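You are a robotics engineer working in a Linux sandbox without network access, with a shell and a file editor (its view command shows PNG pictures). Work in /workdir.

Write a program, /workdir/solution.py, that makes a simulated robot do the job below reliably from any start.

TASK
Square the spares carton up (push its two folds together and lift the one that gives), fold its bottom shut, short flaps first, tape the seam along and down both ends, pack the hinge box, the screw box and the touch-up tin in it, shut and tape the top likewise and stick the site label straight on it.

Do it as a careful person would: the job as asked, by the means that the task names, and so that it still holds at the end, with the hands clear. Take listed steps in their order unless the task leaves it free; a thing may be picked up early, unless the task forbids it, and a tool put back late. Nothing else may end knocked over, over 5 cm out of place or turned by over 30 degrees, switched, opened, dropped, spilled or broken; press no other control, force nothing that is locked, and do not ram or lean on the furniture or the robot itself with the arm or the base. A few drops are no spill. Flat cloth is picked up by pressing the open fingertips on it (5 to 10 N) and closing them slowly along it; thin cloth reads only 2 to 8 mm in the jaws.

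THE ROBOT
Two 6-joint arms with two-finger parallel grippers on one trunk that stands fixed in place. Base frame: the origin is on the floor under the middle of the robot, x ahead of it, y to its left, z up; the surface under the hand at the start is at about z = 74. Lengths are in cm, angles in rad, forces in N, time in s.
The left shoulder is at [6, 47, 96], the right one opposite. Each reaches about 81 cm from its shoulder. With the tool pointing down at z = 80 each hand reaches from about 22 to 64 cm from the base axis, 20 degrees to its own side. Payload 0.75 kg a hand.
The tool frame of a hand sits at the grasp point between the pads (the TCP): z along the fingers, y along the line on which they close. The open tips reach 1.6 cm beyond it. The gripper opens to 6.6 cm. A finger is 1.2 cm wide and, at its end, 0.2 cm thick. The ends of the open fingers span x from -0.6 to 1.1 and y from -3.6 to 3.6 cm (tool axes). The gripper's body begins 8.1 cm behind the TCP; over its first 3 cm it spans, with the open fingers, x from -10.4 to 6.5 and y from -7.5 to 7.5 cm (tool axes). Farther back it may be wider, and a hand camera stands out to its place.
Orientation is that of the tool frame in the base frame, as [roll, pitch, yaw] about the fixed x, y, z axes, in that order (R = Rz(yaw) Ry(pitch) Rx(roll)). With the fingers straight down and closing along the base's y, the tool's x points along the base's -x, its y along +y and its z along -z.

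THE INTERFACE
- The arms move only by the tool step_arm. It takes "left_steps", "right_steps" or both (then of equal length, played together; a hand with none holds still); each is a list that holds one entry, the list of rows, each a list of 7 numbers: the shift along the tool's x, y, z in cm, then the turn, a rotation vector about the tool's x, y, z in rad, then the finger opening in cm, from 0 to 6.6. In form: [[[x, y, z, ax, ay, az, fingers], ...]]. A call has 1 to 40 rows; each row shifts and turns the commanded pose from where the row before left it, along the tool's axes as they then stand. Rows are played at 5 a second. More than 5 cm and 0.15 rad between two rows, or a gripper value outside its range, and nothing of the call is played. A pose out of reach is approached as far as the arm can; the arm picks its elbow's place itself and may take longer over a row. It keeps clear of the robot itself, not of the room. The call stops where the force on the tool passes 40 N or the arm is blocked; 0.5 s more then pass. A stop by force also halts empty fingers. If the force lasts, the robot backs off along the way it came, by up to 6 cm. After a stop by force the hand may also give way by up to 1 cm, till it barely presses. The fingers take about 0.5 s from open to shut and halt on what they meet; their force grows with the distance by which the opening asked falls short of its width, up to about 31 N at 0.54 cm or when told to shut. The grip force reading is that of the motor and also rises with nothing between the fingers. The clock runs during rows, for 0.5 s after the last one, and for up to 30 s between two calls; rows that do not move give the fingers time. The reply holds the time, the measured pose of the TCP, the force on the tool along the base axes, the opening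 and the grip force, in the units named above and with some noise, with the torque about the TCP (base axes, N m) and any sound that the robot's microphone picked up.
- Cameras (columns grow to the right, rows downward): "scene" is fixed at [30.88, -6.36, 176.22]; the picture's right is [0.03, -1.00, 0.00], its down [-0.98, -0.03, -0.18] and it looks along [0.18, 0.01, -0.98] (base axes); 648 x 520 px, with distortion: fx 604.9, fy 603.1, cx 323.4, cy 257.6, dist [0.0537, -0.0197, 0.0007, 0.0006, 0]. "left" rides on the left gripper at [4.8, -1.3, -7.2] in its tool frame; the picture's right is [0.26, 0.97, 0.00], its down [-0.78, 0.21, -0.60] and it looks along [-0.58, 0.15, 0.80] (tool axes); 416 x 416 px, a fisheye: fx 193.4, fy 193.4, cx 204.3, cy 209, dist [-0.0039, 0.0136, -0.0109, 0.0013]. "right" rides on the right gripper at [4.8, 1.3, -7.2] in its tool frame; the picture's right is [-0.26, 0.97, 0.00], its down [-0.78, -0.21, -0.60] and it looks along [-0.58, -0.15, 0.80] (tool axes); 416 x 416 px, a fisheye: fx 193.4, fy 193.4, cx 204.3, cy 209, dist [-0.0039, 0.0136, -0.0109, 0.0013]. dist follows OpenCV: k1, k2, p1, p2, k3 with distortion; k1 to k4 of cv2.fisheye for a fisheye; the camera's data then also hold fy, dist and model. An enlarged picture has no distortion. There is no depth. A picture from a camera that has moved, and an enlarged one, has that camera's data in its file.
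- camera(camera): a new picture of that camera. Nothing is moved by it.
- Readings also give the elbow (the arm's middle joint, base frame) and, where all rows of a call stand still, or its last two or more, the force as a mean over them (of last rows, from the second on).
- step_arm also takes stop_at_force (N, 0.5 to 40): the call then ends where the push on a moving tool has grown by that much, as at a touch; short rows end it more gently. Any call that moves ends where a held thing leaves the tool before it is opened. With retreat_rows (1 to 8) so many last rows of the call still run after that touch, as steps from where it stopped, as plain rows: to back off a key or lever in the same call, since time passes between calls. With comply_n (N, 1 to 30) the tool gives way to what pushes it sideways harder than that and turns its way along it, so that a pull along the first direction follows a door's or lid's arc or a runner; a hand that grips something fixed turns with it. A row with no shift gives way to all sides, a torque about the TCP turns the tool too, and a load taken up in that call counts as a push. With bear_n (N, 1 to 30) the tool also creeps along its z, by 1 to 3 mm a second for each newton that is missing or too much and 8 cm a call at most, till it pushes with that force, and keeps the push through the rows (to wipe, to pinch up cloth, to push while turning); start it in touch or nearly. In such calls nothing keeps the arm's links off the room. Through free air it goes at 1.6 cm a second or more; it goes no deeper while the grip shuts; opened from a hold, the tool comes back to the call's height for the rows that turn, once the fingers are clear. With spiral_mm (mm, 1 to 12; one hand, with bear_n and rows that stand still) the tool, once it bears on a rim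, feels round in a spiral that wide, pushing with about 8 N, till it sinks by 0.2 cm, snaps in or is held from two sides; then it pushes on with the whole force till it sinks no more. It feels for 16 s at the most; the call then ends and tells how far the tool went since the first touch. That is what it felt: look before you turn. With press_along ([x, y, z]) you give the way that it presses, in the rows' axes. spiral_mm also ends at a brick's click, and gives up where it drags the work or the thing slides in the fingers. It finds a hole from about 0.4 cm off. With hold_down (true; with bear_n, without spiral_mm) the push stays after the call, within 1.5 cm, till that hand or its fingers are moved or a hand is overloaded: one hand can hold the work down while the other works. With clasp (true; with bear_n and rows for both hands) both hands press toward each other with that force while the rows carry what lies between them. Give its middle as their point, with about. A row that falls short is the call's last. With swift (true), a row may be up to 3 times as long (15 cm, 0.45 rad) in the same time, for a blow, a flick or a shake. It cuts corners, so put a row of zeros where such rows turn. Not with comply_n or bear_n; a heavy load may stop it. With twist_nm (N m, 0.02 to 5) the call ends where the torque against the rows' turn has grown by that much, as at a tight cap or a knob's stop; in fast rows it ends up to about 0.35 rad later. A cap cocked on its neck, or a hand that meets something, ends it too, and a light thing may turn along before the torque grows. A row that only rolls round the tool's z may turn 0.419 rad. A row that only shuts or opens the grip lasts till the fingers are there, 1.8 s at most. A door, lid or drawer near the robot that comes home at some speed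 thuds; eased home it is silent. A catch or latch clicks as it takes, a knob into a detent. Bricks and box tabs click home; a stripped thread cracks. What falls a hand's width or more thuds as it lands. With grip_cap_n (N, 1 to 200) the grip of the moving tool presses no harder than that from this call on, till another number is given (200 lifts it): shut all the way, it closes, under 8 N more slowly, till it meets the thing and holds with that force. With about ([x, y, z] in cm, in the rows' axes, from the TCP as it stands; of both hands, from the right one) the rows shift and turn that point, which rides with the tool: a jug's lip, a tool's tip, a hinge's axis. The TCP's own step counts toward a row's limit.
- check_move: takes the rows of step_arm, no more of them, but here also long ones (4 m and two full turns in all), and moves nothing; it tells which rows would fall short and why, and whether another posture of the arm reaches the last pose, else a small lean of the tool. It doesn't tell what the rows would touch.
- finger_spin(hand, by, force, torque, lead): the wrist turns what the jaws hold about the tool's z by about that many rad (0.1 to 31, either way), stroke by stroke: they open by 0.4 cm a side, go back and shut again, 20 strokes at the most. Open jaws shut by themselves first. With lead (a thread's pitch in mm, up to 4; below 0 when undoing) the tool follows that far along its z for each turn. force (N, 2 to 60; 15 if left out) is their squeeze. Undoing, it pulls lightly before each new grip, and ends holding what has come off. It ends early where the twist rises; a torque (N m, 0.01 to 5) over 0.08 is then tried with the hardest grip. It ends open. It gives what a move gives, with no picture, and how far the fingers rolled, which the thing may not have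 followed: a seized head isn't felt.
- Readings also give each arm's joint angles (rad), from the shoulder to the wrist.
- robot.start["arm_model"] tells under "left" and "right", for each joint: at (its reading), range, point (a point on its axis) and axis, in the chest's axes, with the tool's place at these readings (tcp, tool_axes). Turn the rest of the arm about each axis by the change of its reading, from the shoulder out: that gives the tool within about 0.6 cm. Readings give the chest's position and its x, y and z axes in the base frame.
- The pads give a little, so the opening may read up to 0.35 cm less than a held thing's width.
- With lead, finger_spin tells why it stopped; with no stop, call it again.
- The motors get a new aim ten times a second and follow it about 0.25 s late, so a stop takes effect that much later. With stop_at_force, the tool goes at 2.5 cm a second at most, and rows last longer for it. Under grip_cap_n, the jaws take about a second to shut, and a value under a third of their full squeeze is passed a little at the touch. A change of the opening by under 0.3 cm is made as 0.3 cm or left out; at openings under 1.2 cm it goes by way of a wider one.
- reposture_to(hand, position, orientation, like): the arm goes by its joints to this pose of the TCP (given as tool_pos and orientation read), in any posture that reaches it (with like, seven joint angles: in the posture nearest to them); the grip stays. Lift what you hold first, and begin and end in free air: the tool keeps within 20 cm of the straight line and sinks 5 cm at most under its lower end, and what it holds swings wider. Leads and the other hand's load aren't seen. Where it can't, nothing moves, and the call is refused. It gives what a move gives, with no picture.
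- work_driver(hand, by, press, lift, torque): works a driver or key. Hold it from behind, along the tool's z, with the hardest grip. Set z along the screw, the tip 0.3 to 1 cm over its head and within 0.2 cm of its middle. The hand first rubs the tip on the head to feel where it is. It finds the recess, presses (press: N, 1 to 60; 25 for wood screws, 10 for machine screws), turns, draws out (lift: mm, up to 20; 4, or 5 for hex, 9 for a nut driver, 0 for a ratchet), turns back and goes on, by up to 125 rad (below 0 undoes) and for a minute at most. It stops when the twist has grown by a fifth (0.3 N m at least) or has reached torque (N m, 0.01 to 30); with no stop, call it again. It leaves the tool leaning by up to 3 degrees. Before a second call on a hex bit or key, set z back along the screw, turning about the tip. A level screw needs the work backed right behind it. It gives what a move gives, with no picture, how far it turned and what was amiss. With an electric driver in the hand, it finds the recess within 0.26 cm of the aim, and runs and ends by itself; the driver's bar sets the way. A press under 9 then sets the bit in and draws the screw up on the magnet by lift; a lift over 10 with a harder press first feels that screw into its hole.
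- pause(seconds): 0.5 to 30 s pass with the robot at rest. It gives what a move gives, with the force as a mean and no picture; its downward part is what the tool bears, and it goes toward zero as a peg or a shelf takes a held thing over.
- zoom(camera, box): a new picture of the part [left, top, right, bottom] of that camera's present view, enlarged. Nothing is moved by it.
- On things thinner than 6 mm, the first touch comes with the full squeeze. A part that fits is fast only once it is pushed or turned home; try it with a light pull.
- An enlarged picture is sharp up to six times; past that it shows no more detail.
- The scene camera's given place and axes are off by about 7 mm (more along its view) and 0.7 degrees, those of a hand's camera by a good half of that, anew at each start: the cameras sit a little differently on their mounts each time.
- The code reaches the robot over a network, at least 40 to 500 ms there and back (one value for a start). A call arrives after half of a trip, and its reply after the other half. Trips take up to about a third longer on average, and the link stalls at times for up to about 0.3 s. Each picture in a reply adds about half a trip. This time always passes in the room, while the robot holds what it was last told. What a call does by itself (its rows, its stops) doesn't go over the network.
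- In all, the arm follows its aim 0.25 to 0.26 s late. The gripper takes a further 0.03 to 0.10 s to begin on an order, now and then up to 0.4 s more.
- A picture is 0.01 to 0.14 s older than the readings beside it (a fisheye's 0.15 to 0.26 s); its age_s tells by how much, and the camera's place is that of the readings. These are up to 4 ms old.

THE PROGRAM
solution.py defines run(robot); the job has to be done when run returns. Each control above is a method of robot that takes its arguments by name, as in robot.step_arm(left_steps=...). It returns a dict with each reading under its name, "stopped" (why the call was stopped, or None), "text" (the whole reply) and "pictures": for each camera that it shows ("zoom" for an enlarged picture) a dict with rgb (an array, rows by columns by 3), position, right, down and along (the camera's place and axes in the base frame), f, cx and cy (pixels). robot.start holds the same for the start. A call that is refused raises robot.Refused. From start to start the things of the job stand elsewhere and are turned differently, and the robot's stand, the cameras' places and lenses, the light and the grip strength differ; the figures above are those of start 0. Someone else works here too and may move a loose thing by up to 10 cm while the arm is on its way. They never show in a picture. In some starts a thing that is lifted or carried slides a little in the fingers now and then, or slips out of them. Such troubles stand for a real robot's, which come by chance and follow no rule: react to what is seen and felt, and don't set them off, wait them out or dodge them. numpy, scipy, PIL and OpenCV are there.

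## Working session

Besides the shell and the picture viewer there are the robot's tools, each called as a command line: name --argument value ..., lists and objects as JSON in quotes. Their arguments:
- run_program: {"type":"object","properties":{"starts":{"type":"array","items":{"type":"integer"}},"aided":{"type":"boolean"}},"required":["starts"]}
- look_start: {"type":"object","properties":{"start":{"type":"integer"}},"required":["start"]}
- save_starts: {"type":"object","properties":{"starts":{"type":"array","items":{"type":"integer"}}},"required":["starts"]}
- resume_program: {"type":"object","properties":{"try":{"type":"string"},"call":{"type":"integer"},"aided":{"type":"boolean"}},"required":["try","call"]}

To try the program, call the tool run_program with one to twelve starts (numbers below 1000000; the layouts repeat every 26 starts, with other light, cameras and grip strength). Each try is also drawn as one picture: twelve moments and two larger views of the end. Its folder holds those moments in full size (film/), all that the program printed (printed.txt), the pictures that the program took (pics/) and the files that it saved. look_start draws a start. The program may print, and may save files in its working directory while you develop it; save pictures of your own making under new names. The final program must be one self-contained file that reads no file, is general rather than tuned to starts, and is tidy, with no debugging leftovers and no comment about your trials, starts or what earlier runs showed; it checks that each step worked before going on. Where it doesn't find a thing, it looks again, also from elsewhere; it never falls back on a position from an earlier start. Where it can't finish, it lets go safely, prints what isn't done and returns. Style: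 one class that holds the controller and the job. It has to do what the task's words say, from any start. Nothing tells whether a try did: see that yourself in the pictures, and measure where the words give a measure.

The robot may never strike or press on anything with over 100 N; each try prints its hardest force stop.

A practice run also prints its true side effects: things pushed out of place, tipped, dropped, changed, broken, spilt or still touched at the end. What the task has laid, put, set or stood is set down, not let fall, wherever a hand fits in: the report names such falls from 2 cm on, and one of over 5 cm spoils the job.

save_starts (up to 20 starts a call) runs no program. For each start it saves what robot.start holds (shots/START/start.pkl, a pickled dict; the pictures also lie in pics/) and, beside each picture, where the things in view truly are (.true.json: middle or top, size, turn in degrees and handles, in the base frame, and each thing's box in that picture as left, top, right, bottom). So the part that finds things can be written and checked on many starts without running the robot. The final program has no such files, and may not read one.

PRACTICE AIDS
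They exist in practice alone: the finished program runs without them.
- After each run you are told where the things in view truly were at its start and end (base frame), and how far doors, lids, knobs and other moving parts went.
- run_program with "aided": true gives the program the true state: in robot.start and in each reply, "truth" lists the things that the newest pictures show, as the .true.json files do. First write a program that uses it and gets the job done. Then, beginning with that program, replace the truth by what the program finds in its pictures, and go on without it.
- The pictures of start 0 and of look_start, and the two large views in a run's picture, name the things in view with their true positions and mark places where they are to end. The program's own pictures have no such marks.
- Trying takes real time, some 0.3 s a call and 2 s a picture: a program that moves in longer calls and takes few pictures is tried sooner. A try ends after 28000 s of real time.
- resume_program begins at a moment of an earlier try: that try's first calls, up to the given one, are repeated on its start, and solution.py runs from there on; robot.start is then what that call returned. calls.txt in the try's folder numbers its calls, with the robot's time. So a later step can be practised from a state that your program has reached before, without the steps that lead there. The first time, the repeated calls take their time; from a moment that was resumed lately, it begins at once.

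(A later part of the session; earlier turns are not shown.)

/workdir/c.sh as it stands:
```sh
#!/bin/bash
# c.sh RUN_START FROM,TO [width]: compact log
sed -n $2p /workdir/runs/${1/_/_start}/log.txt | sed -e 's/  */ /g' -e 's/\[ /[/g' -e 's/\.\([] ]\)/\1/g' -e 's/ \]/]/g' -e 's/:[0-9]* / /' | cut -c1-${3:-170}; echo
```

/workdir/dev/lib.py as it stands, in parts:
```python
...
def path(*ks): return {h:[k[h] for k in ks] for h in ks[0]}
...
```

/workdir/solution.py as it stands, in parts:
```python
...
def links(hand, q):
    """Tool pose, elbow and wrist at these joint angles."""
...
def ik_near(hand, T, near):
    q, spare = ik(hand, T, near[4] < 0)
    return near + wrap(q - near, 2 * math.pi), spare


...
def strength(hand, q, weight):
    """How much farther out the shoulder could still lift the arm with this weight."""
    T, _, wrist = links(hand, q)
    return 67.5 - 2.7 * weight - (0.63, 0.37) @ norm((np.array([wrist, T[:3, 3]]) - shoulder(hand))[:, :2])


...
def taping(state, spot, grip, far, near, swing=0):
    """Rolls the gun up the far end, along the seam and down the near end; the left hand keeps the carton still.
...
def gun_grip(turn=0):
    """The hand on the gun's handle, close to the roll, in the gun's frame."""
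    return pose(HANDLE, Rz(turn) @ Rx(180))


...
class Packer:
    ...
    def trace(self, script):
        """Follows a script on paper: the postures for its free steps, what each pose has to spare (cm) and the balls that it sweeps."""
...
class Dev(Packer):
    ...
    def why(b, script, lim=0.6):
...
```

```bash
cd /workdir; cat tp.py; python3 tp.py 099_27,099_33,099_36,099_40,099_71,098_52,098_73,098_60,098_28,098_41
```

```text
import sys,re,glob
# tp.py RUN_START [attempt numbers] : one line per tape attempt
for key in sys.argv[1].split(','):
    L=open(f'/workdir/runs/{key.replace("_","_start")}/log.txt').read().split('\n'); out=[]; heard=''; cur=None; n=int(sys.argv[2]) if len(sys.argv)>2 else 99; info=''
    for i,l in enumerate(L):
        if 'heard:' in l: heard=''.join({'rip':'*','snap':'S'}.get(w,'?') for w in re.findall(r'\w+',l.split('heard:')[1]))
        m=re.match(r'\[(\d+)\] (tape|coax).* F\[(.*?)\] w([\d.]+) roller \[(.*?)\] aim \[(.*?)\]',l)
        if 'slip [' in l: info=l.split('roller')[1]
        if m:
            F,p,a=([float(x) for x in m[k].split()] for k in (3,5,6))
            if abs(a[0]+14.4)<.1 and a[2]<-3 and m[2]=='tape': cur=[f'{key} line {i+1} call {m[1]} {re.sub(" +"," ",info)}:']; out.append(cur); heard=''; continue
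            if cur is not None and abs(a[1])<8: cur.append(f"{'c' if m[2]=='coax' else '| '}{p[0]:g},{p[1]:g},{p[2]:g}{'w'+m[4][2:] if float(m[4])>2.22 else ''}{heard}")
        if l.startswith('['): heard=''
    for c in out: print(' '.join(c[:n+1]))
099_27 line 208 call 220  [ 0.06 0. -2.04] swing 6.1: | -13.4,-0.1,-4.4* | -12.9,-0,-2.2w28* | -12.8,0.1,-0.6w28* | -12.2,0.5,2.1 | -13.3,1,0.1 c-13.4,1.3,-0.7 c-13.4,1.3,-0.7 c-13.3,2.4,-0.7 c-13.4,0.3,-0.9 c-13.3,1.5,-1.1 c-13.3,3,-1.1 c-13.4,-0,-1.2 | -15.8,0.3,-6.2 | -15.4,0.3,-6.1
099_27 line 292 call 301  [ 0.23 0. -1.47] swing 3.9: | -13.2,-0,-4.5* | -12.7,-0.1,-2.2w3* | -12.6,-0.1,-0.5w32 c-12.6,0.2,-0.1w32* | -12,0.5,1.9 | -12.2,0.5,1 c-13.2,1.4,-0.6 c-13.3,1.5,-0.8 c-11.4,1.5,1.5 c-11.2,-0.7,1.4 c-11.2,0.5,1.2w24 c-10.9,2,1.2w24 c-11.2,-1.1,1.1 | -15.5,0.3,-6.1
099_27 line 343 call 348  [ 0.36 0. -1.01] swing 2.6: | -13.2,-0.2,-4.3 c-13,-0,-4w24 c-12.9,-0.2,-4w26 c-12.7,0.8,-4.3w28 c-12.7,-1.4,-4.3w28 c-12.4,-0.3,-4.2w34 c-12.3,1.1,-4.4w34 c-12.4,-2,-4.4w34
099_33 line 197 call 215  [ 0.12 0. -1.35] swing 4.4: | -13.3,-0.1,-4.3w24* | -12.7,-0.1,-2.3w32 c-12.5,-0,-1.6w36 c-12.5,0.2,-1.6w39 c-12.4,1.2,-1.4w39 c-12.4,-1,-1.5w39 c-12.6,0.1,-1.5w36 c-12.6,1.6,-1.5w39 c-12.5,-1.4,-1.6w39 | -15.8,0.3,-6.1
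099_33 line 242 call 258  [ 0.52 0. -1.18] swing 3.9: | -13.2,-0.2,-4.2w24* | -12.4,-0.1,-2.1w36 c-12.4,-0.6,-1.7w39 c-12.4,-0.6,-1.9w36 c-12.4,0.7,-1.8w39 c-12.4,-1.6,-1.7w39 c-12.3,-0.5,-1.6w39 c-12.3,0.9,-1.7w43 c-12.3,-2.2,-1.9w39 | -15.6,0.2,-6.2
099_33 line 287 call 302  [ 0.15 0. -2.13] swing 6.1: | -12.9,0.1,-4.3w32* | -12.3,0.2,-2.2w39 c-12.4,0.4,-1.4w39 c-12.5,0.5,-1.5w39 c-12.6,1.6,-1.4w39 c-12.3,-0.8,-1.4w43 c-12.7,0.6,-1.4w39 c-12.5,1.8,-1.3w43 c-12.4,-1,-1.5w47
099_36 line 180 call 198  [ 0.09 0. -0.82] swing 1.5: | -13.6,-0.1,-4.4* | -13.1,-0.1,-2.5w29* | -13.1,-0.2,-0.8w29 c-12.7,-0.5,-0.4w33 c-12.8,-0.4,-0.3w33 c-12.8,0.5,-0.2w33* | -11.1,0.7,2.2 | -11.5,0.7,1.5* | -9.5,1,1.5* | -7.3,1.1,1.4* | -5.2,1,1.4* | -3.2,0.9,1.4* | -1.3,1,1.5* | 0.6,1,1.5* | 2.6,1,1.4* | 4.6,0.6,1.4* | 6.5,0.7,1.4 c6.6,0.6,1.4*** | 8.5,0.7,1.4 c8.6,0.5,1.2w23** | 10,0.6,1.1w23* | 14.2,0.4,-1.5* | 13.3,0.5,-1.2w27* | 13.1,0.4,-2.9w27* | 13.1,0.2,-4.3w27 | 18.9,0.3,2.9w27S
099_40 line 215 call 233  [ 0.3 0. -0.33] swing 1.6: | -13.5,-0.2,-4.4* | -13.4,-0.4,-2.2* | -13.4,-0.3,-0.4* | -11.4,-0.2,2.4 | -11.5,-0.2,1.2* | -9.5,0.1,1.2* | -7,0,1.2* | -4.9,0.1,1.2* | -2.8,0,1.3* | -1.1,0,1.2* | 0.9,0.1,1.3* | 2.8,0.1,1.2* | 4.8,-0,1.3* | 6.8,0,1.2* | 8.6,-0,1.2* | 10.5,-0.2,1.2* | 14.2,-0.5,-1.1* | 13.5,-0.6,-0.8 | 13.3,-0.5,-2.5* | 13.3,-0.5,-4* | 19,-0.2,3.5S | -15.5,0.2,-6.4
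099_40 line 457 call 468  [ 0.19 0. -0.46] swing 1.5: | -13.5,-0.1,-3.5* | -13.4,-0,-2.3 c-13,-0.2,-2.1w27* | -12.8,-0.3,-0.5w3 c-12.8,-0.5,-0.4w3 c-12.8,-0.5,-0.3w3 c-12.8,0.6,-0.3w3 c-12.7,-1.6,-0.2w3 c-12.7,-0.6,-0.4w3 c-12.7,0.9,-0.3w32 c-12.6,-2.1,-0.4w32 | -15.5,0.4,-6.1
099_40 line 505 call 515  [ 0.04 0. -1.54] swing 5.2: | -13.3,-0.1,-3.8* | -13.1,-0.2,-2.3w24* | -13.1,-0.1,-0.8w24* | -11.1,-0.1,2.3 | -11.2,0,1.4* | -9.2,0.4,1.4* | -7,0.3,1.4* | -4.8,0.4,1.4* | -2.9,0.5,1.4* | -0.8,0.4,1.4* | 1.2,0.4,1.4* | 3.2,0.4,1.4* | 5.2,0.5,1.4* | 7.4,0.5,1.4* | 8.6,0.2,1.3* | 10.1,0.2,1.3* | 14.3,0.3,-1.5 | 13.3,-0,-1w24* | 12.7,-0,-2.8w3* | 12.5,-0.1,-3.7w32 | 18.7,0.1,3.3w3S
099_71 line 222 call 245  [ 0.21 0. -1.42] swing 3.5: | -12.8,-0,-4.6w3* | -12.4,0.3,-2.5w38 c-12.4,0.4,-1.6w38 c-12.4,0.4,-1.7w38 c-12.2,1.4,-1.7w4 c-12.3,-0.7,-1.8w4 c-12.4,0.4,-1.8w4 c-12.4,2,-1.6w4 c-12.3,-1.1,-1.7w4 | -15.8,0.4,-6.2
099_71 line 267 call 289  [-0.17 0. -2.12] swing 6.9: | -13.2,-0.1,-4.4w24* | -12.7,0,-1.9w32 c-12.4,-0.1,-1.5w35* | -12.4,0,-0.3w35 c-12.3,0.4,0w38* | -11.1,0.8,2.3 | -11.3,0.7,1.5* | -9.4,0.8,1.5* | -7.2,1,1.6* | -4.9,1.1,1.5* | -3,1.2,1.5* | -0.9,1,1.5* | 1.1,1,1.5* | 2.8,1.2,1.5* | 4.8,0.9,1.5* | 6.9,0.7,1.4* | 9.1,0.7,1.4* | 10.7,0.8,1.3* | 14.4,0.6,-1.3 | 11.7,0.4,-0.9w46* | 11.6,0.1,-2.2w46 c11.4,-0.4,-2.4w46 c11.3,-0.3,-2.5w46 c11.2,0.7,-2.6w48* | 11.2,0.7,-3.8w48 | 18.7,1.1,3.6w48S
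098_52 line 227 call 243  [ 0.22 0. -0.65] swing 2.1: | -13.6,-0,-4.5* | -13.6,-0.1,-2* | -13.6,-0.1,-0.5* | -11.6,-0,2.5 | -11.9,0,1.3* | -10,0.2,1.2 c-9.5,0.4,1.2* | -7.6,0.2,1.2* | -5.3,0.3,1.2* | -3.3,0.3,1.2* | -1.6,0.4,1.2* | 0.7,0.3,1.2* | 2.7,0.4,1.2* | 4.6,0.1,1.2* | 6.4,0.1,1.2* | 8.7,0.1,1.2* | 10.3,-0,1.1 c10.3,0,1.1** | 13.8,-0.4,-1.1* | 13.3,-0.3,-0.8* | 13.2,-0.2,-2.2* | 13.2,-0.4,-3.7* | 18.5,-0.2,3.6S | -15.8,0.4,-6.1
098_52 line 479 call 479  [ 0.29 0. -0.72] swing 2.4: | -13.5,-0.3,-3.9* | -13.4,-0.2,-2.6* | -13.4,-0.2,-1.1* | -11.2,0,2 | -11.5,0,1.2* | -9.6,0.2,1.2* | -7.2,0.3,1.2* | -5.1,0.3,1.2* | -3,0.2,1.2* | -1.2,0.1,1.2* | 0.7,0.2,1.2* | 2.8,0.2,1.2* | 4.8,0.2,1.2* | 6.6,0.2,1.2* | 8.5,-0.1,1.1* | 9.9,-0.1,1.1* | 13.9,-0.1,-1.6 | 13.2,-0.1,-1.1w23* | 12.8,-0.2,-2.9w26* | 12.6,-0.2,-3.8w29* | 18.6,-0.2,3.4w23S
098_73 line 196 call 213  [-0.09 0. -1.3 ] swing 3.4: | -13.6,0,-4.5* | -13.6,0.1,-2.4* | -13.6,0.1,-0.8* | -11.2,-0.1,2.2 | -11.1,-0.1,1.2* | -9.2,0.2,1.2* | -7,0.1,1.2* | -4.7,0.2,1.2* | -2.9,0.2,1.2* | -0.9,0.3,1.2* | 1.1,0.2,1.3* | 3,0.2,1.3* | 4.9,0.3,1.2* | 6.6,0.2,1.2* | 8.9,-0.1,1.2* | 10.4,-0,1.2* | 14.3,-0.2,-1.2 | 13.4,-0.2,-1.1* | 13.4,-0.2,-2.6* | 13.4,-0.2,-4.2* | 19.1,-0,3.3S | -15.6,0.4,-6 | -15.4,0.8,-7.8
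098_73 line 423 call 426  [ 0.47 0. -1.97] swing 4.9: | -13.3,-0.4,-2.7w23* | -11.3,-1,2w23* | -10.2,-1.2,3.3w23 c-9.5,-1.3,3.6w23 c-9.3,-1.2,3.7 c-9.4,-0.3,3.8 c-9.2,-2.4,3.8 c-8.5,-1.5,3.9 c-8.5,0.2,3.9 c-8.3,-3,4.1 | -15.6,0.4,-6.3
098_73 line 470 call 471  [-0.02 0. -0.4 ] swing 1.1: | -13.7,0.1,-3.8* | -13.6,0.2,-2.5* | -13.6,0.2,-0.8* | -11.2,0.2,2.3 | -11.5,0.2,1.3* | -9.4,0.5,1.3* | -7.1,0.4,1.3* | -4.9,0.5,1.3* | -2.9,0.5,1.3* | -0.9,0.5,1.3* | 1.2,0.4,1.3* | 2.9,0.4,1.3* | 4.8,0.5,1.3* | 7.1,0.5,1.3* | 8.7,0.3,1.3* | 10.2,0.2,1.3* | 14.1,0.2,-1.3 | 13.2,0,-0.9w27* | 12.5,0.3,-2.5w31* | 12.3,0.5,-3.5w33 | 18.8,0.6,3.6w33S
098_60 line 183 call 199  [-0.04 0. -2.56] swing 7.5: | -13.5,-0.1,-4.3* | -13,-0.2,-2.1w27* | -13,-0.1,-0.4w27* | -11.1,0.2,2.1 | -11.3,0.1,1.5* | -9.5,0.3,1.6* | -7.2,0.4,1.6* | -5.3,0.3,1.5* | -3.1,0.3,1.5* | -1.3,0.3,1.5* | 0.7,0.4,1.5* | 2.9,0.2,1.5* | 4.6,0.2,1.5* | 7,0.2,1.4* | 8.4,0.1,1.4* | 10.4,-0.1,1.4* | 14.3,-0.1,-1.2 | 13.3,-0.1,-0.9* | 13.3,-0.2,-2.5w23* | 13.2,-0.1,-4.1w23* | 18.8,-0.2,3.3w23S | -15.8,0.2,-5.7
098_60 line 414 call 420  [ 0.2 0. -0.75] swing 2.6: | -13.4,-0.1,-3.9* | -13,-0.2,-2.4w27 c-12.6,-0.4,-2.1w33S*S* | -12.6,-0.5,-0.7w35* | -11.1,-0.4,2.2 | -11.3,-0.6,1.8 c-11.1,-0.7,1.7 c-11,-0.6,1.7 c-11,0.5,1.7* | -9.5,0.7,1.7* | -7.2,0.7,1.7* | -5.1,0.7,1.6* | -3.2,0.7,1.6* | -1,0.7,1.6* | 1,0.8,1.6* | 2.9,0.8,1.6* | 4.5,0.8,1.5* | 6.7,0.8,1.6* | 8.4,0.7,1.5* | 10.1,0.6,1.4 c10.3,0.7,1.5*** | 14.2,0.7,-1.3 | 12.4,0.5,-0.9w35* | 12.1,0.4,-2.6w35* | 12,0.2,-3.5w35S* | 18.8,0.3,3.5w35S
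098_28 line 196 call 212  [ 0.21 0. -0.69] swing 2.0: | -13.7,-0,-4.4* | -13.7,0.1,-2.4* | -13.6,0.1,-0.6* | -11.4,0.2,2.2 | -11.6,0.2,1.3* | -9.6,0.5,1.3* | -7.3,0.5,1.3* | -5,0.5,1.3* | -3.2,0.5,1.3* | -1.2,0.5,1.3* | 0.7,0.4,1.3* | 2.8,0.4,1.3* | 4.6,0.2,1.3* | 6.7,0.1,1.3* | 8.5,-0,1.3* | 10.2,-0.1,1.3 c10.4,0,1.3** | 14.4,-0.1,-1.4 | 13.3,0,-1.1* | 13.3,-0,-2.8* | 13.3,-0,-4.1* | 18.7,0.1,3.3S | 0.3,5.3,40.4 | -15.4,0.2,-6
098_28 line 426 call 430  [ 0.09 0. -0.74] swing 2.0: | -13.7,-0,-3.9* | -13.6,0.1,-2.4* | -13.6,0.2,-0.8* | -11.2,0,2.2 | -11.2,0.1,1.3* | -9.2,0.3,1.4* | -7.1,0.3,1.4* | -4.8,0.3,1.4* | -2.8,0.4,1.4* | -0.9,0.4,1.4* | 1,0.4,1.4* | 3.1,0.3,1.4* | 5,0.2,1.4* | 6.7,0.2,1.4* | 8.8,-0.1,1.4* | 10.3,-0.1,1.4* | 14.3,-0.1,-1.4 | 13.2,-0.1,-0.9w24* | 12.8,-0.2,-2.6w26* | 12.7,-0.3,-3.5w26* | 18.8,-0.1,3.7w24S
098_41 line 196 call 213  [ 0.21 0. -0.89] swing 2.1: | -13.8,-0.1,-4.3* | -13.7,0.1,-2.6* | -13.7,0,-0.9* | -11.1,-0.1,2.2 | -11.3,0.1,1.3* | -9.4,0.3,1.2* | -7,0.3,1.2* | -4.9,0.2,1.2* | -2.9,0.3,1.2* | -1,0.3,1.2* | 1,0.3,1.2* | 3,0.5,1.2* | 4.9,0.3,1.3* | 7,0.3,1.2* | 9,0.1,1.2* | 10.6,0,1.2* | 14.4,0,-1.3 | 13.2,-0.1,-1.3* | 13.2,-0.1,-2.6* | 13.2,-0.2,-4.3* | 19.1,0.1,3.3S | -0.1,4.3,40.5 | -15.7,0.2,-5.7
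098_41 line 422 call 426  [ 0.37 0. -1.32] swing 4.2: | -13.8,0,-4* | -13.7,0.1,-2.6* | -13.7,0.2,-1* | -11,0.2,2.2 | -11.3,0,1.5* | -9.4,0.3,1.4* | -7.2,0.4,1.4* | -5.1,0.2,1.4* | -3.2,0.3,1.4* | -1.1,0.3,1.4* | 0.8,0.3,1.4* | 2.8,0.3,1.4* | 4.8,0.4,1.4* | 6.3,0.3,1.4* | 8.4,0.1,1.4* | 10.1,0.1,1.3* | 14.2,0.2,-1.5 | 13.3,0.1,-1.2* | 13.1,0,-2.7* | 13,0,-3.6* | 18.9,0.1,3.3S
```

```bash
cd /workdir; cat > /tmp/t.py <<'EOF'
import sys; sys.path.insert(0,'/workdir')
import solution as S, numpy as np
from solution import *
b=S.Dev(None,'runs/099_start33/6t.pkl')
sp=b.spots['inverted']; print(sp)
for far in (142,150,158,166):
    sc=taping('inverted',sp,gun_grip(),far,14)
    print(far,b.why(sc,1.5))
    post=b.trace(sc)[0]; q=post[0]
    for n in (0,2,4,5,6,10,20,21,22,24,25):
        pass
    out=[]
    for n,st in enumerate(sc):
        ps=st.get('right',[])
        for T in [ps] if isinstance(ps,np.ndarray) else ps:
            q,r=ik_near('right',T,q)
        if n in (2,4,6,21,23,25): print('   ',n,np.degrees(q).round(),round(r,1),round(strength('right',q,3.5),1), links('right',q)[2].round())
EOF
python3 /tmp/t.py
```

```text
[ 39.54  -6.23 146.07  89.42  90.    90.    90.    90.01]
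142 
    2 [ 10.  41.  86. -60. -57.  95.] 12.5 4.2 [ 53. -39.  96.]
    4 [ 10.  36.  86. -63. -54. 101.] 12.3 4.2 [ 53. -39. 101.]
    6 [ 26.  11. 104. -54. -39.  47.] 18.9 12.7 [ 41. -30. 112.]
    21 [ 72.   4. 113.  32. -32. -50.] 22.5 16.1 [ 17. -14. 112.]
    23 [  93.   28.  104.   48.  -54. -109.] 18.9 10.1 [ 4. -6. 99.]
    25 [  93.   32.  105.   45.  -57. -105.] 19.1 10.1 [ 4. -6. 96.]
150 
    2 [  9.  45.  84. -59. -58. 102.] 11.8 3.6 [ 54. -39.  94.]
    4 [  9.  40.  84. -62. -55. 107.] 11.8 3.6 [ 54. -39.  98.]
    6 [ 26.  11. 104. -54. -39.  47.] 18.9 12.7 [ 41. -30. 112.]
    21 [ 72.   4. 113.  32. -32. -50.] 22.5 16.1 [ 17. -14. 112.]
    23 [  93.   28.  104.   48.  -54. -109.] 18.9 10.1 [ 4. -6. 99.]
    25 [  93.   32.  105.   45.  -57. -105.] 19.1 10.1 [ 4. -6. 96.]
158 
    2 [  9.  49.  82. -59. -59. 108.] 11.2 3.2 [ 55. -40.  92.]
    4 [  9.  44.  83. -61. -57. 113.] 11.3 3.2 [ 55. -40.  96.]
    6 [ 26.  11. 104. -54. -39.  47.] 18.9 12.7 [ 41. -30. 112.]
    21 [ 72.   4. 113.  32. -32. -50.] 22.5 16.1 [ 17. -14. 112.]
    23 [  93.   28.  104.   48.  -54. -109.] 18.9 10.1 [ 4. -6. 99.]
    25 [  93.   32.  105.   45.  -57. -105.] 19.1 10.1 [ 4. -6. 96.]
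166 
    2 [  8.  52.  80. -58. -60. 115.] 10.7 3.0 [ 55. -40.  89.]
    4 [  8.  47.  82. -60. -58. 119.] 11.1 3.0 [ 55. -40.  93.]
    6 [ 26.  11. 104. -54. -39.  47.] 18.9 12.7 [ 41. -30. 112.]
    21 [ 72.   4. 113.  32. -32. -50.] 22.5 16.1 [ 17. -14. 112.]
    23 [  93.   28.  104.   48.  -54. -109.] 18.9 10.1 [ 4. -6. 99.]
    25 [  93.   32.  105.   45.  -57. -105.] 19.1 10.1 [ 4. -6. 96.]
```

```bash
cd /workdir; ./c.sh 099_27 143,226 200 | grep -v "take_gun\|let_go\|coax\|gun in hand\|lay_gun"
```

```text
[157] fold_longs R p[32.7 -20.5 101.6] e[-0.1 -0.2 -0] F[4 2 0] w0.0
[158] fold_longs L p[34.2 -0.7 95.2] e[-0.1 -0.3 0.3] F[-0 4 4] w0.28
[159] fold_longs L p[35.4 1 97.9] e[-0 -0.1 0.3] F[1 -7 -0] w0.28
[160] fold_longs L p[35.4 1 97.9] e[-0 -0.1 0.2] F[1 -6 -2] w2.96
[161] fold_longs L p[30 2.9 99.9] e[-0.1 -0.1 0.3] F[2 -6 -3] w2.96
 find inverted share [0.75 0.75] [40.1 -8.1 144.6 89.5 75.6 82.9 0.8 30.3] true [39.8 -8.2 144 89.5 84.7 86.1 -0.2 31.8]
[165] fold_longs L p[45.5 1 100] e[-0.1 -0.2 0.1] F[-6 5 1] w0.0
[166] fold_longs R p[33.2 -19.5 92.4] e[0.1 0.1 0.1] F[0 0 2] w0.0
[167] fold_longs L p[42.4 -5 95.5] e[1 0.5 1] F[2 2 7] w0.0 R p[35 -17.1 92.3] e[0.1 0.1 0] F[-4 -4 1] w0.0
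[168] fold_longs L p[41.3 -5.7 94.7] e[-0.2 -0.1 0.1] F[4 -4 27] w0.0
[169] fold_longs R p[35 -16.9 99.8] e[-0.2 -0 -0.2] F[-3 -3 -2] w0.0
[170] fold_longs L p[41.1 -5.3 93.8] e[-0.3 0.3 -0.8] F[-1 4 23] w0.0 R p[39.2 -11.3 96.1] e[-0 -0.2 1.6] F[-12 -15 35] w0.0
[171] fold_longs L p[43.5 -1.4 101] e[-0.9 -0.7 1.1] F[7 -11 3] w0.0
[172] fold_longs L p[37.1 -2.1 100.3] e[-0.3 -0.1 0.3] F[-1 -1 3] w4.58
[173] fold_longs L p[34.8 -4.9 94.6] e[-0.7 -0.1 -0] F[-4 7 15] w4.58
[174] fold_longs L p[34.5 -5.2 94.6] e[-1 -0.4 -0] F[-3 -1 30] w4.56 R p[35.9 -15.7 100.1] e[-0.1 -0.1 -0.1] F[4 4 -1] w0.0
[175] inspect R p[42 -14.9 109.2] e[0.1 0.1 -0] F[-5 -5 -4] w6.6
 find inverted share [0.76 0.76] [41.9 -7.3 142 87.6 90 90 90 90] true [41.3 -7.2 141 87.7 90 90 90.3 52.7]
 confirm lit card 40894089
 seam right [0.6 -2.76 1]
 seam scene [0.33 -0.66 4]
== 6t call 178 t 394
[179] tape L p[34.5 -5.2 94.6] e[-1 -0.4 -0] F[-3 -2 30] w4.56
 find gun share [0.94] [46.6 -43.1 5.4] true [45.9 -43.3 5]
 slip [0.18 0.68 0.66 0.66 0.7 0.69] roller [-0.51 0 -5.01] swing 15.9
 tight tape r10sing=0.4 r15sing=0.1 r16sing=0.0 r17sing=0.4
TROUBLE the work is out of reach [('tape', 1999)]
 T bbf=53 fbf=90 lbf=90 rbf=90 ftf=2 ltf=0 bw=92 lw=88 rw=88 | spares [35.9, -14.0, 87.6] y-39.0 t90 | inside [41.3, -7.2, 92.1] y-39.0 tNone
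 slip [0.22 0.69 0.69 0.69 0.69 0.68] roller [-0.47 0 -4.95] swing 15.9
[201] inspect R p[43.1 -14.7 109.2] e[0.2 0.1 -0.2] F[-6 -5 -4] w6.6
 find inverted share [0.9] [42 -7.2 142 87.1 90 90 90 90] true [41.4 -7.1 141 87.8 90 90 90.3 52.7]
 confirm lit card 40894089
 seam right [0.57 -2.7 0.5]
 seam scene [0.35 -0.66 4.25]
[205] tape L p[34.7 -5 94.6] e[-0.8 -0.2 -0] F[-2 2 30] w4.56
 find gun share [0.86] [46.7 -43.2 10.4] true [45.9 -43.4 10]
 slip [0.52 0.53 0.55 0.53 0.67 0.35] roller [-0.16 0 -2.67] swing 7.6
[215] tape R p[41.1 -35.3 121.9] e[-0.2 -0 -0.1] F[5 1 -2] w2.18 roller [-4.7 10.6 34.5] aim [-4.9 10.4 34.6] s-171
[217] tape R p[65.7 -25 97.7] e[-0.2 0.3 -1.2] F[-7 -1 -2] w2.18 roller [-15.6 0.2 -6.1] aim [-16 -0 -5] s130
 slip [0.57 0.57 0.57 0.57 0.54 0.52] roller [0.06 0 -2.04] swing 6.1
[220] tape R p[65.9 -25 97] e[-0.1 0.1 -0] F[-0 0 -2] w2.18 roller [-14.2 0.1 -4.7] aim [-14.4 0 -4.7] s139
 NOTE 221 heard rip
[221] tape R p[65.7 -24.7 96.6] e[-0.1 0.2 0.1] F[6 -4 -1] w2.2 roller [-13.4 -0.1 -4.4] aim [-13.6 -0 -4.5] s142
 NOTE 222 heard rip
[222] tape R p[65.4 -24.2 98.9] e[-0.4 0.7 -0.1] F[5 -3 -8] w2.28 roller [-12.9 -0 -2.2] aim [-13.6 0 -2] s142
 NOTE 223 heard rip
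[223] tape R p[65.3 -24.1 100.6] e[-0.4 0.9 -0.1] F[6 -2 -9] w2.28 roller [-12.8 0.1 -0.6] aim [-13.6 0.1 -0.3] s141
[224] tape R p[54.4 -16.5 112.6] e[0.6 -0.6 -0.3] F[9 4 -6] w2.18 roller [-12.2 0.5 2.1] aim [-11.2 0.3 2.4] s89
[225] tape R p[54.3 -16.8 110.7] e[0.6 -1 -1.1] F[2 -1 -1] w2.18 roller [-13.3 1 0.1] aim [-11 0.3 1.3] s86
 T bbf=48 fbf=90 lbf=90 rbf=90 ltf=0 bw=92 lw=88 rw=88 | spares [36.1, -13.8, 87.6] y-39.0 t90 | inside [41.5, -7.0, 92.1] y-39.0 tNone
```

```bash
cd /workdir; ./c.sh 099_71 352,372 200; ./c.sh 099_36 285,353 170 | grep -v "carry\|^ T\|==" | grep "put\|find\|####\|fold_s" ; ./c.sh 099_40 562,581 170
```

```text
[359] review L p[31.1 42.3 111] e[0 0 0] F[4 -2 2] w5.45
[360] review R p[31 -42.4 111.1] e[-0.3 -0.4 -0.2] F[0 1 -2] w5.48
 find inverted share [0.24 0.73] [41.5 -10.5 179.1 89.9 90 90 90 90] true [40.7 -10.4 179 88.7 90 90 90.2 90.2]
[363] turn_over L p[37.8 2.8 88.2] e[0.1 -0 0.1] F[-3 4 1] w5.45
[364] turn_over R p[45.5 -24.1 87.8] e[0.2 0.1 0.1] F[-0 -0 1] w5.48
 find inverted share [0.91] [41.4 -10.4 179.3 88.4 90 90 90 90] true [40.7 -10.4 179 88.7 90 90 90.2 90.2]
[368] turn_over L p[33.1 0.4 88.1] e[0.1 0.4 0] F[3 -3 -3] w5.45 R p[40.6 -21 87.8] e[0.1 0 0.1] F[-4 -1 1] w5.48
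[369] turn_over L p[33.5 3.2 88.2] e[0.5 0.2 0.1] F[4 -5 -3] w5.45 R p[40.4 -24 88.1] e[0 0 0.4] F[4 1 -3] w5.48
[370] review L p[31.1 42.5 110.5] e[0 0.3 -0.5] F[5 -0 2] w5.45
[371] review R p[31.3 -42 111.5] e[-0 0 0.2] F[0 -1 -3] w5.48
 find inverted share [0.23 0.7] [41.4 -10.4 179.2 89.8 90 90 90 90] true [40.6 -10.3 179 88.7 90 90 90.2 90.2]
 tight turn_over l0label#9=-0.5 l2label#10=-0.2
[374] turn_over L p[42 2.6 87.4] e[0.3 -0 1] F[-7 7 12] w5.45
[375] turn_over R p[42.4 -38.2 123.1] e[-0.1 -0.2 -0.3] F[4 1 2] w5.48
[377] turn_over R p[41.2 -23.6 86] e[0.1 -0.1 -0.4] F[-4 -1 2] w5.48
 find inverted share [0.73 0.73] [41.4 -10.4 179.2 89.7 90 90 90 90] true [40.6 -10.3 179 88.7 90 90 90.2 90.2]
 NOTE 381 stopped in row 3 (left hand) the force on the tool passed its limit at 40 N (the readings are from after the stop); the commanded pose is now the measured one
[381] transform L p[43.2 1.7 87.8] e[0 0 0] F[2 -2 2] w5.45 R p[41.1 -21.8 85.9] e[0 0 0] F[-0 0 -0] w5.48
TROUBLE a move ended early stopped in row 3 (left hand): the force on the tool passed its limit at 40 N (the readings are from after the stop); the commanded pose is now the measured one [('turn_over'
 T bbf=90 fbf=90 lbf=90 rbf=90 btf=0 ftf=0 bw=91 lw=89 rw=89 | spares [40.5, -18.9, 87.6] y-1.0 t90 | inside [40.6, -10.3, 92.1] y-1.0 tNone
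[383] let_go L p[43.2 1.8 87.7] e[-0 0 -0] F[-3 2 4] w5.45 R p[41.1 -21.9 85.9] e[0.1 -0 -0] F[-2 -1 2] w5.48

 find upright share [0.93] [39.3 -1.5 90.7 92 2.3 0.6 5.5 4.8] true [39.1 -2.1 90 88.1 0 -0 -1.7 3.3]
 find hinge box share [0.16 0.44] [56.8 31.4 92.4] true [62 27.5 -1]
 find hinge box share [0.25 1] [61.8 27.9 -0.8] true [62 27.5 -1]
 find hinge box share [0.69 0.69] [61.7 27.9 -1.3] true [62 27.5 -1]
 find upright share [0.9] [39.3 -1.5 90.6 91.9 2.4 -0.5 2.9 4.5] true [39.1 -2.1 90 88.1 0 -0 -1.7 3.3]
[312] put L p[41.4 -8.3 80.1] e[-0.2 -0.1 0.1] F[-0 -1 0] w5.33
[313] put L p[41.3 -8.1 78.1] e[-0.3 0.1 0.1] F[-2 6 1] w5.33
[314] put L p[41.3 -8.1 78.1] e[-0.3 0 0.1] F[-3 7 2] w6.32
[315] put L p[40.7 -1.5 98.2] e[-0.2 -0 0.8] F[1 -2 -3] w6.32
#### 10 pack_screw t=731 cpu=38 mem=212
 find screw box share [0.56 0.39] [38.2 25.5 3.1] true [38.4 25.3 3]
 find upright share [0.89] [39.3 -1.5 90.5 92 2.4 -0.6 3.8 4.7] true [39.1 -2 90 88.1 -0 -0 -3 3.3]
[326] put L p[41.6 5.2 80.1] e[0.2 -0 0.2] F[1 -2 1] w4.7
[327] put L p[41.6 5.2 78] e[0.1 0 0.1] F[1 -2 2] w4.7
[328] put L p[41.6 5.2 77.9] e[0.2 -0 -0] F[2 -5 2] w5.9
[329] put L p[41 -1.3 97.6] e[0.1 0.2 0.2] F[-4 9 -2] w5.9
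#### 11 pack_tin t=760 cpu=38 mem=212
 find tin share [0.41 0.41] [29.1 17.8 0] true [28.6 16.1 -62]
 find tin share [1] [28.5 16.2 0] true [28.6 16.1 -62]
 find upright share [0.93] [39.3 -1.3 90.3 92.1 0.4 -0.3 13.1 4.7] true [39.1 -1.9 90 88.1 -0 -1.5 -3 3.3]
[344] put L p[41.6 -1.5 79.2] e[0.1 -0 -0.1] F[0 -1 2] w5.02
[345] put L p[41.5 -1.4 77] e[0 0.1 -0.3] F[-3 7 2] w5.02
[346] put L p[41.5 -1.3 76.8] e[0 0.1 -0.6] F[-4 8 2] w6.22
[347] put L p[40.8 -1.6 97.5] e[-0.1 -0.1 0.2] F[1 -1 -3] w6.22
#### 12 fold_shorts t=806 cpu=39 mem=212
[348] fold_shorts L p[39.1 12.1 98.3] e[-0 0.1 -0.1] F[6 -5 1] w4.05
[349] fold_shorts R p[39.7 -14.8 98.5] e[0.2 0.2 0] F[-4 -4 -1] w4.05
 find upright share [0.84] [39.4 -1.3 90.9 91.6 0.3 -0.4 3.7 5.9] true [39.1 -1.9 90 88.1 -0 -1.5 -3 3.3]
[353] fold_shorts L p[42.8 8.7 90.1] e[0 0 0] F[2 -2 -2] w5.14 R p[42.9 -12.3 90.4] e[0 0 0] F[4 3 -2] w4.03
[552] put_gun_back L p[30.7 42 111.1] e[-0.3 -0 -0.1] F[4 -0 2] w0.0
[553] put_gun_back R p[31 -41.9 111.3] e[-0.3 0 -0] F[0 -0 -3] w3.78
 find upright share [0.8 0.8] [43.9 -10.9 144 92.2 90 90 90 90] true [43.8 -10.9 144 87.9 90 90 90.2 90.3]
 T ftf=90 ltf=90 | spares [38.7, -18.0, 79.2] y144.0 t90
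== 15 call 555 t 1365
[556] peek L p[27.1 5.2 90.1] e[-0 0.2 -0.3] F[-4 6 1] w6.58
[558] peek L p[31.2 42.4 111.2] e[0.1 0.4 -0.1] F[5 -1 3] w6.58
[559] peek R p[60.9 -26.8 89.3] e[0.2 0.1 -0.1] F[-6 -3 1] w6.58
[561] peek R p[31.1 -41.9 111.3] e[-0.1 0.1 -0] F[5 2 3] w6.58
#### 15 peel_label t=1388 cpu=53 mem=219
[562] peel_label L p[43.9 15 84.4] e[0.4 -0.2 0] F[0 -1 2] w2.58
 find label share [0.94] [55.9 13 0.2] true [55.5 13 0]
[565] peel_label L p[48.2 14.1 82.7] e[0.1 0.2 -0] F[-4 2 3] w2.58
[566] peel_label L p[50 13.4 82] e[0.1 -0.1 -0.1] F[-4 3 3] w2.58
[567] peel_label L p[50.2 13.2 82.5] e[0.3 -0.2 0.4] F[-10 8 11] w0.11
[568] peel_label L p[38 13.2 87.6] e[0.1 -0.2 0.5] F[2 -4 -5] w0.0
[569] peel_label L p[37.8 13.2 96.1] e[-0.1 -0.2 0.1] F[-0 -0 -3] w0.0
TROUBLE the label is still on its feeder [('peel_label', 2054)]
 T btf=90 ftf=90 ltf=90 rtf=90 bw=92 lw=88 rw=88 | spares [38.7, -18.0, 79.2] y144.0 t90
[572] let_go L p[37.8 13.2 96.1] e[-0.1 -0.2 0.1] F[-0 0 -4] w0.0 R p[31 -42.1 111.3] e[-0.2 -0.1 -0.1] F[2 0 0] w6.58
```

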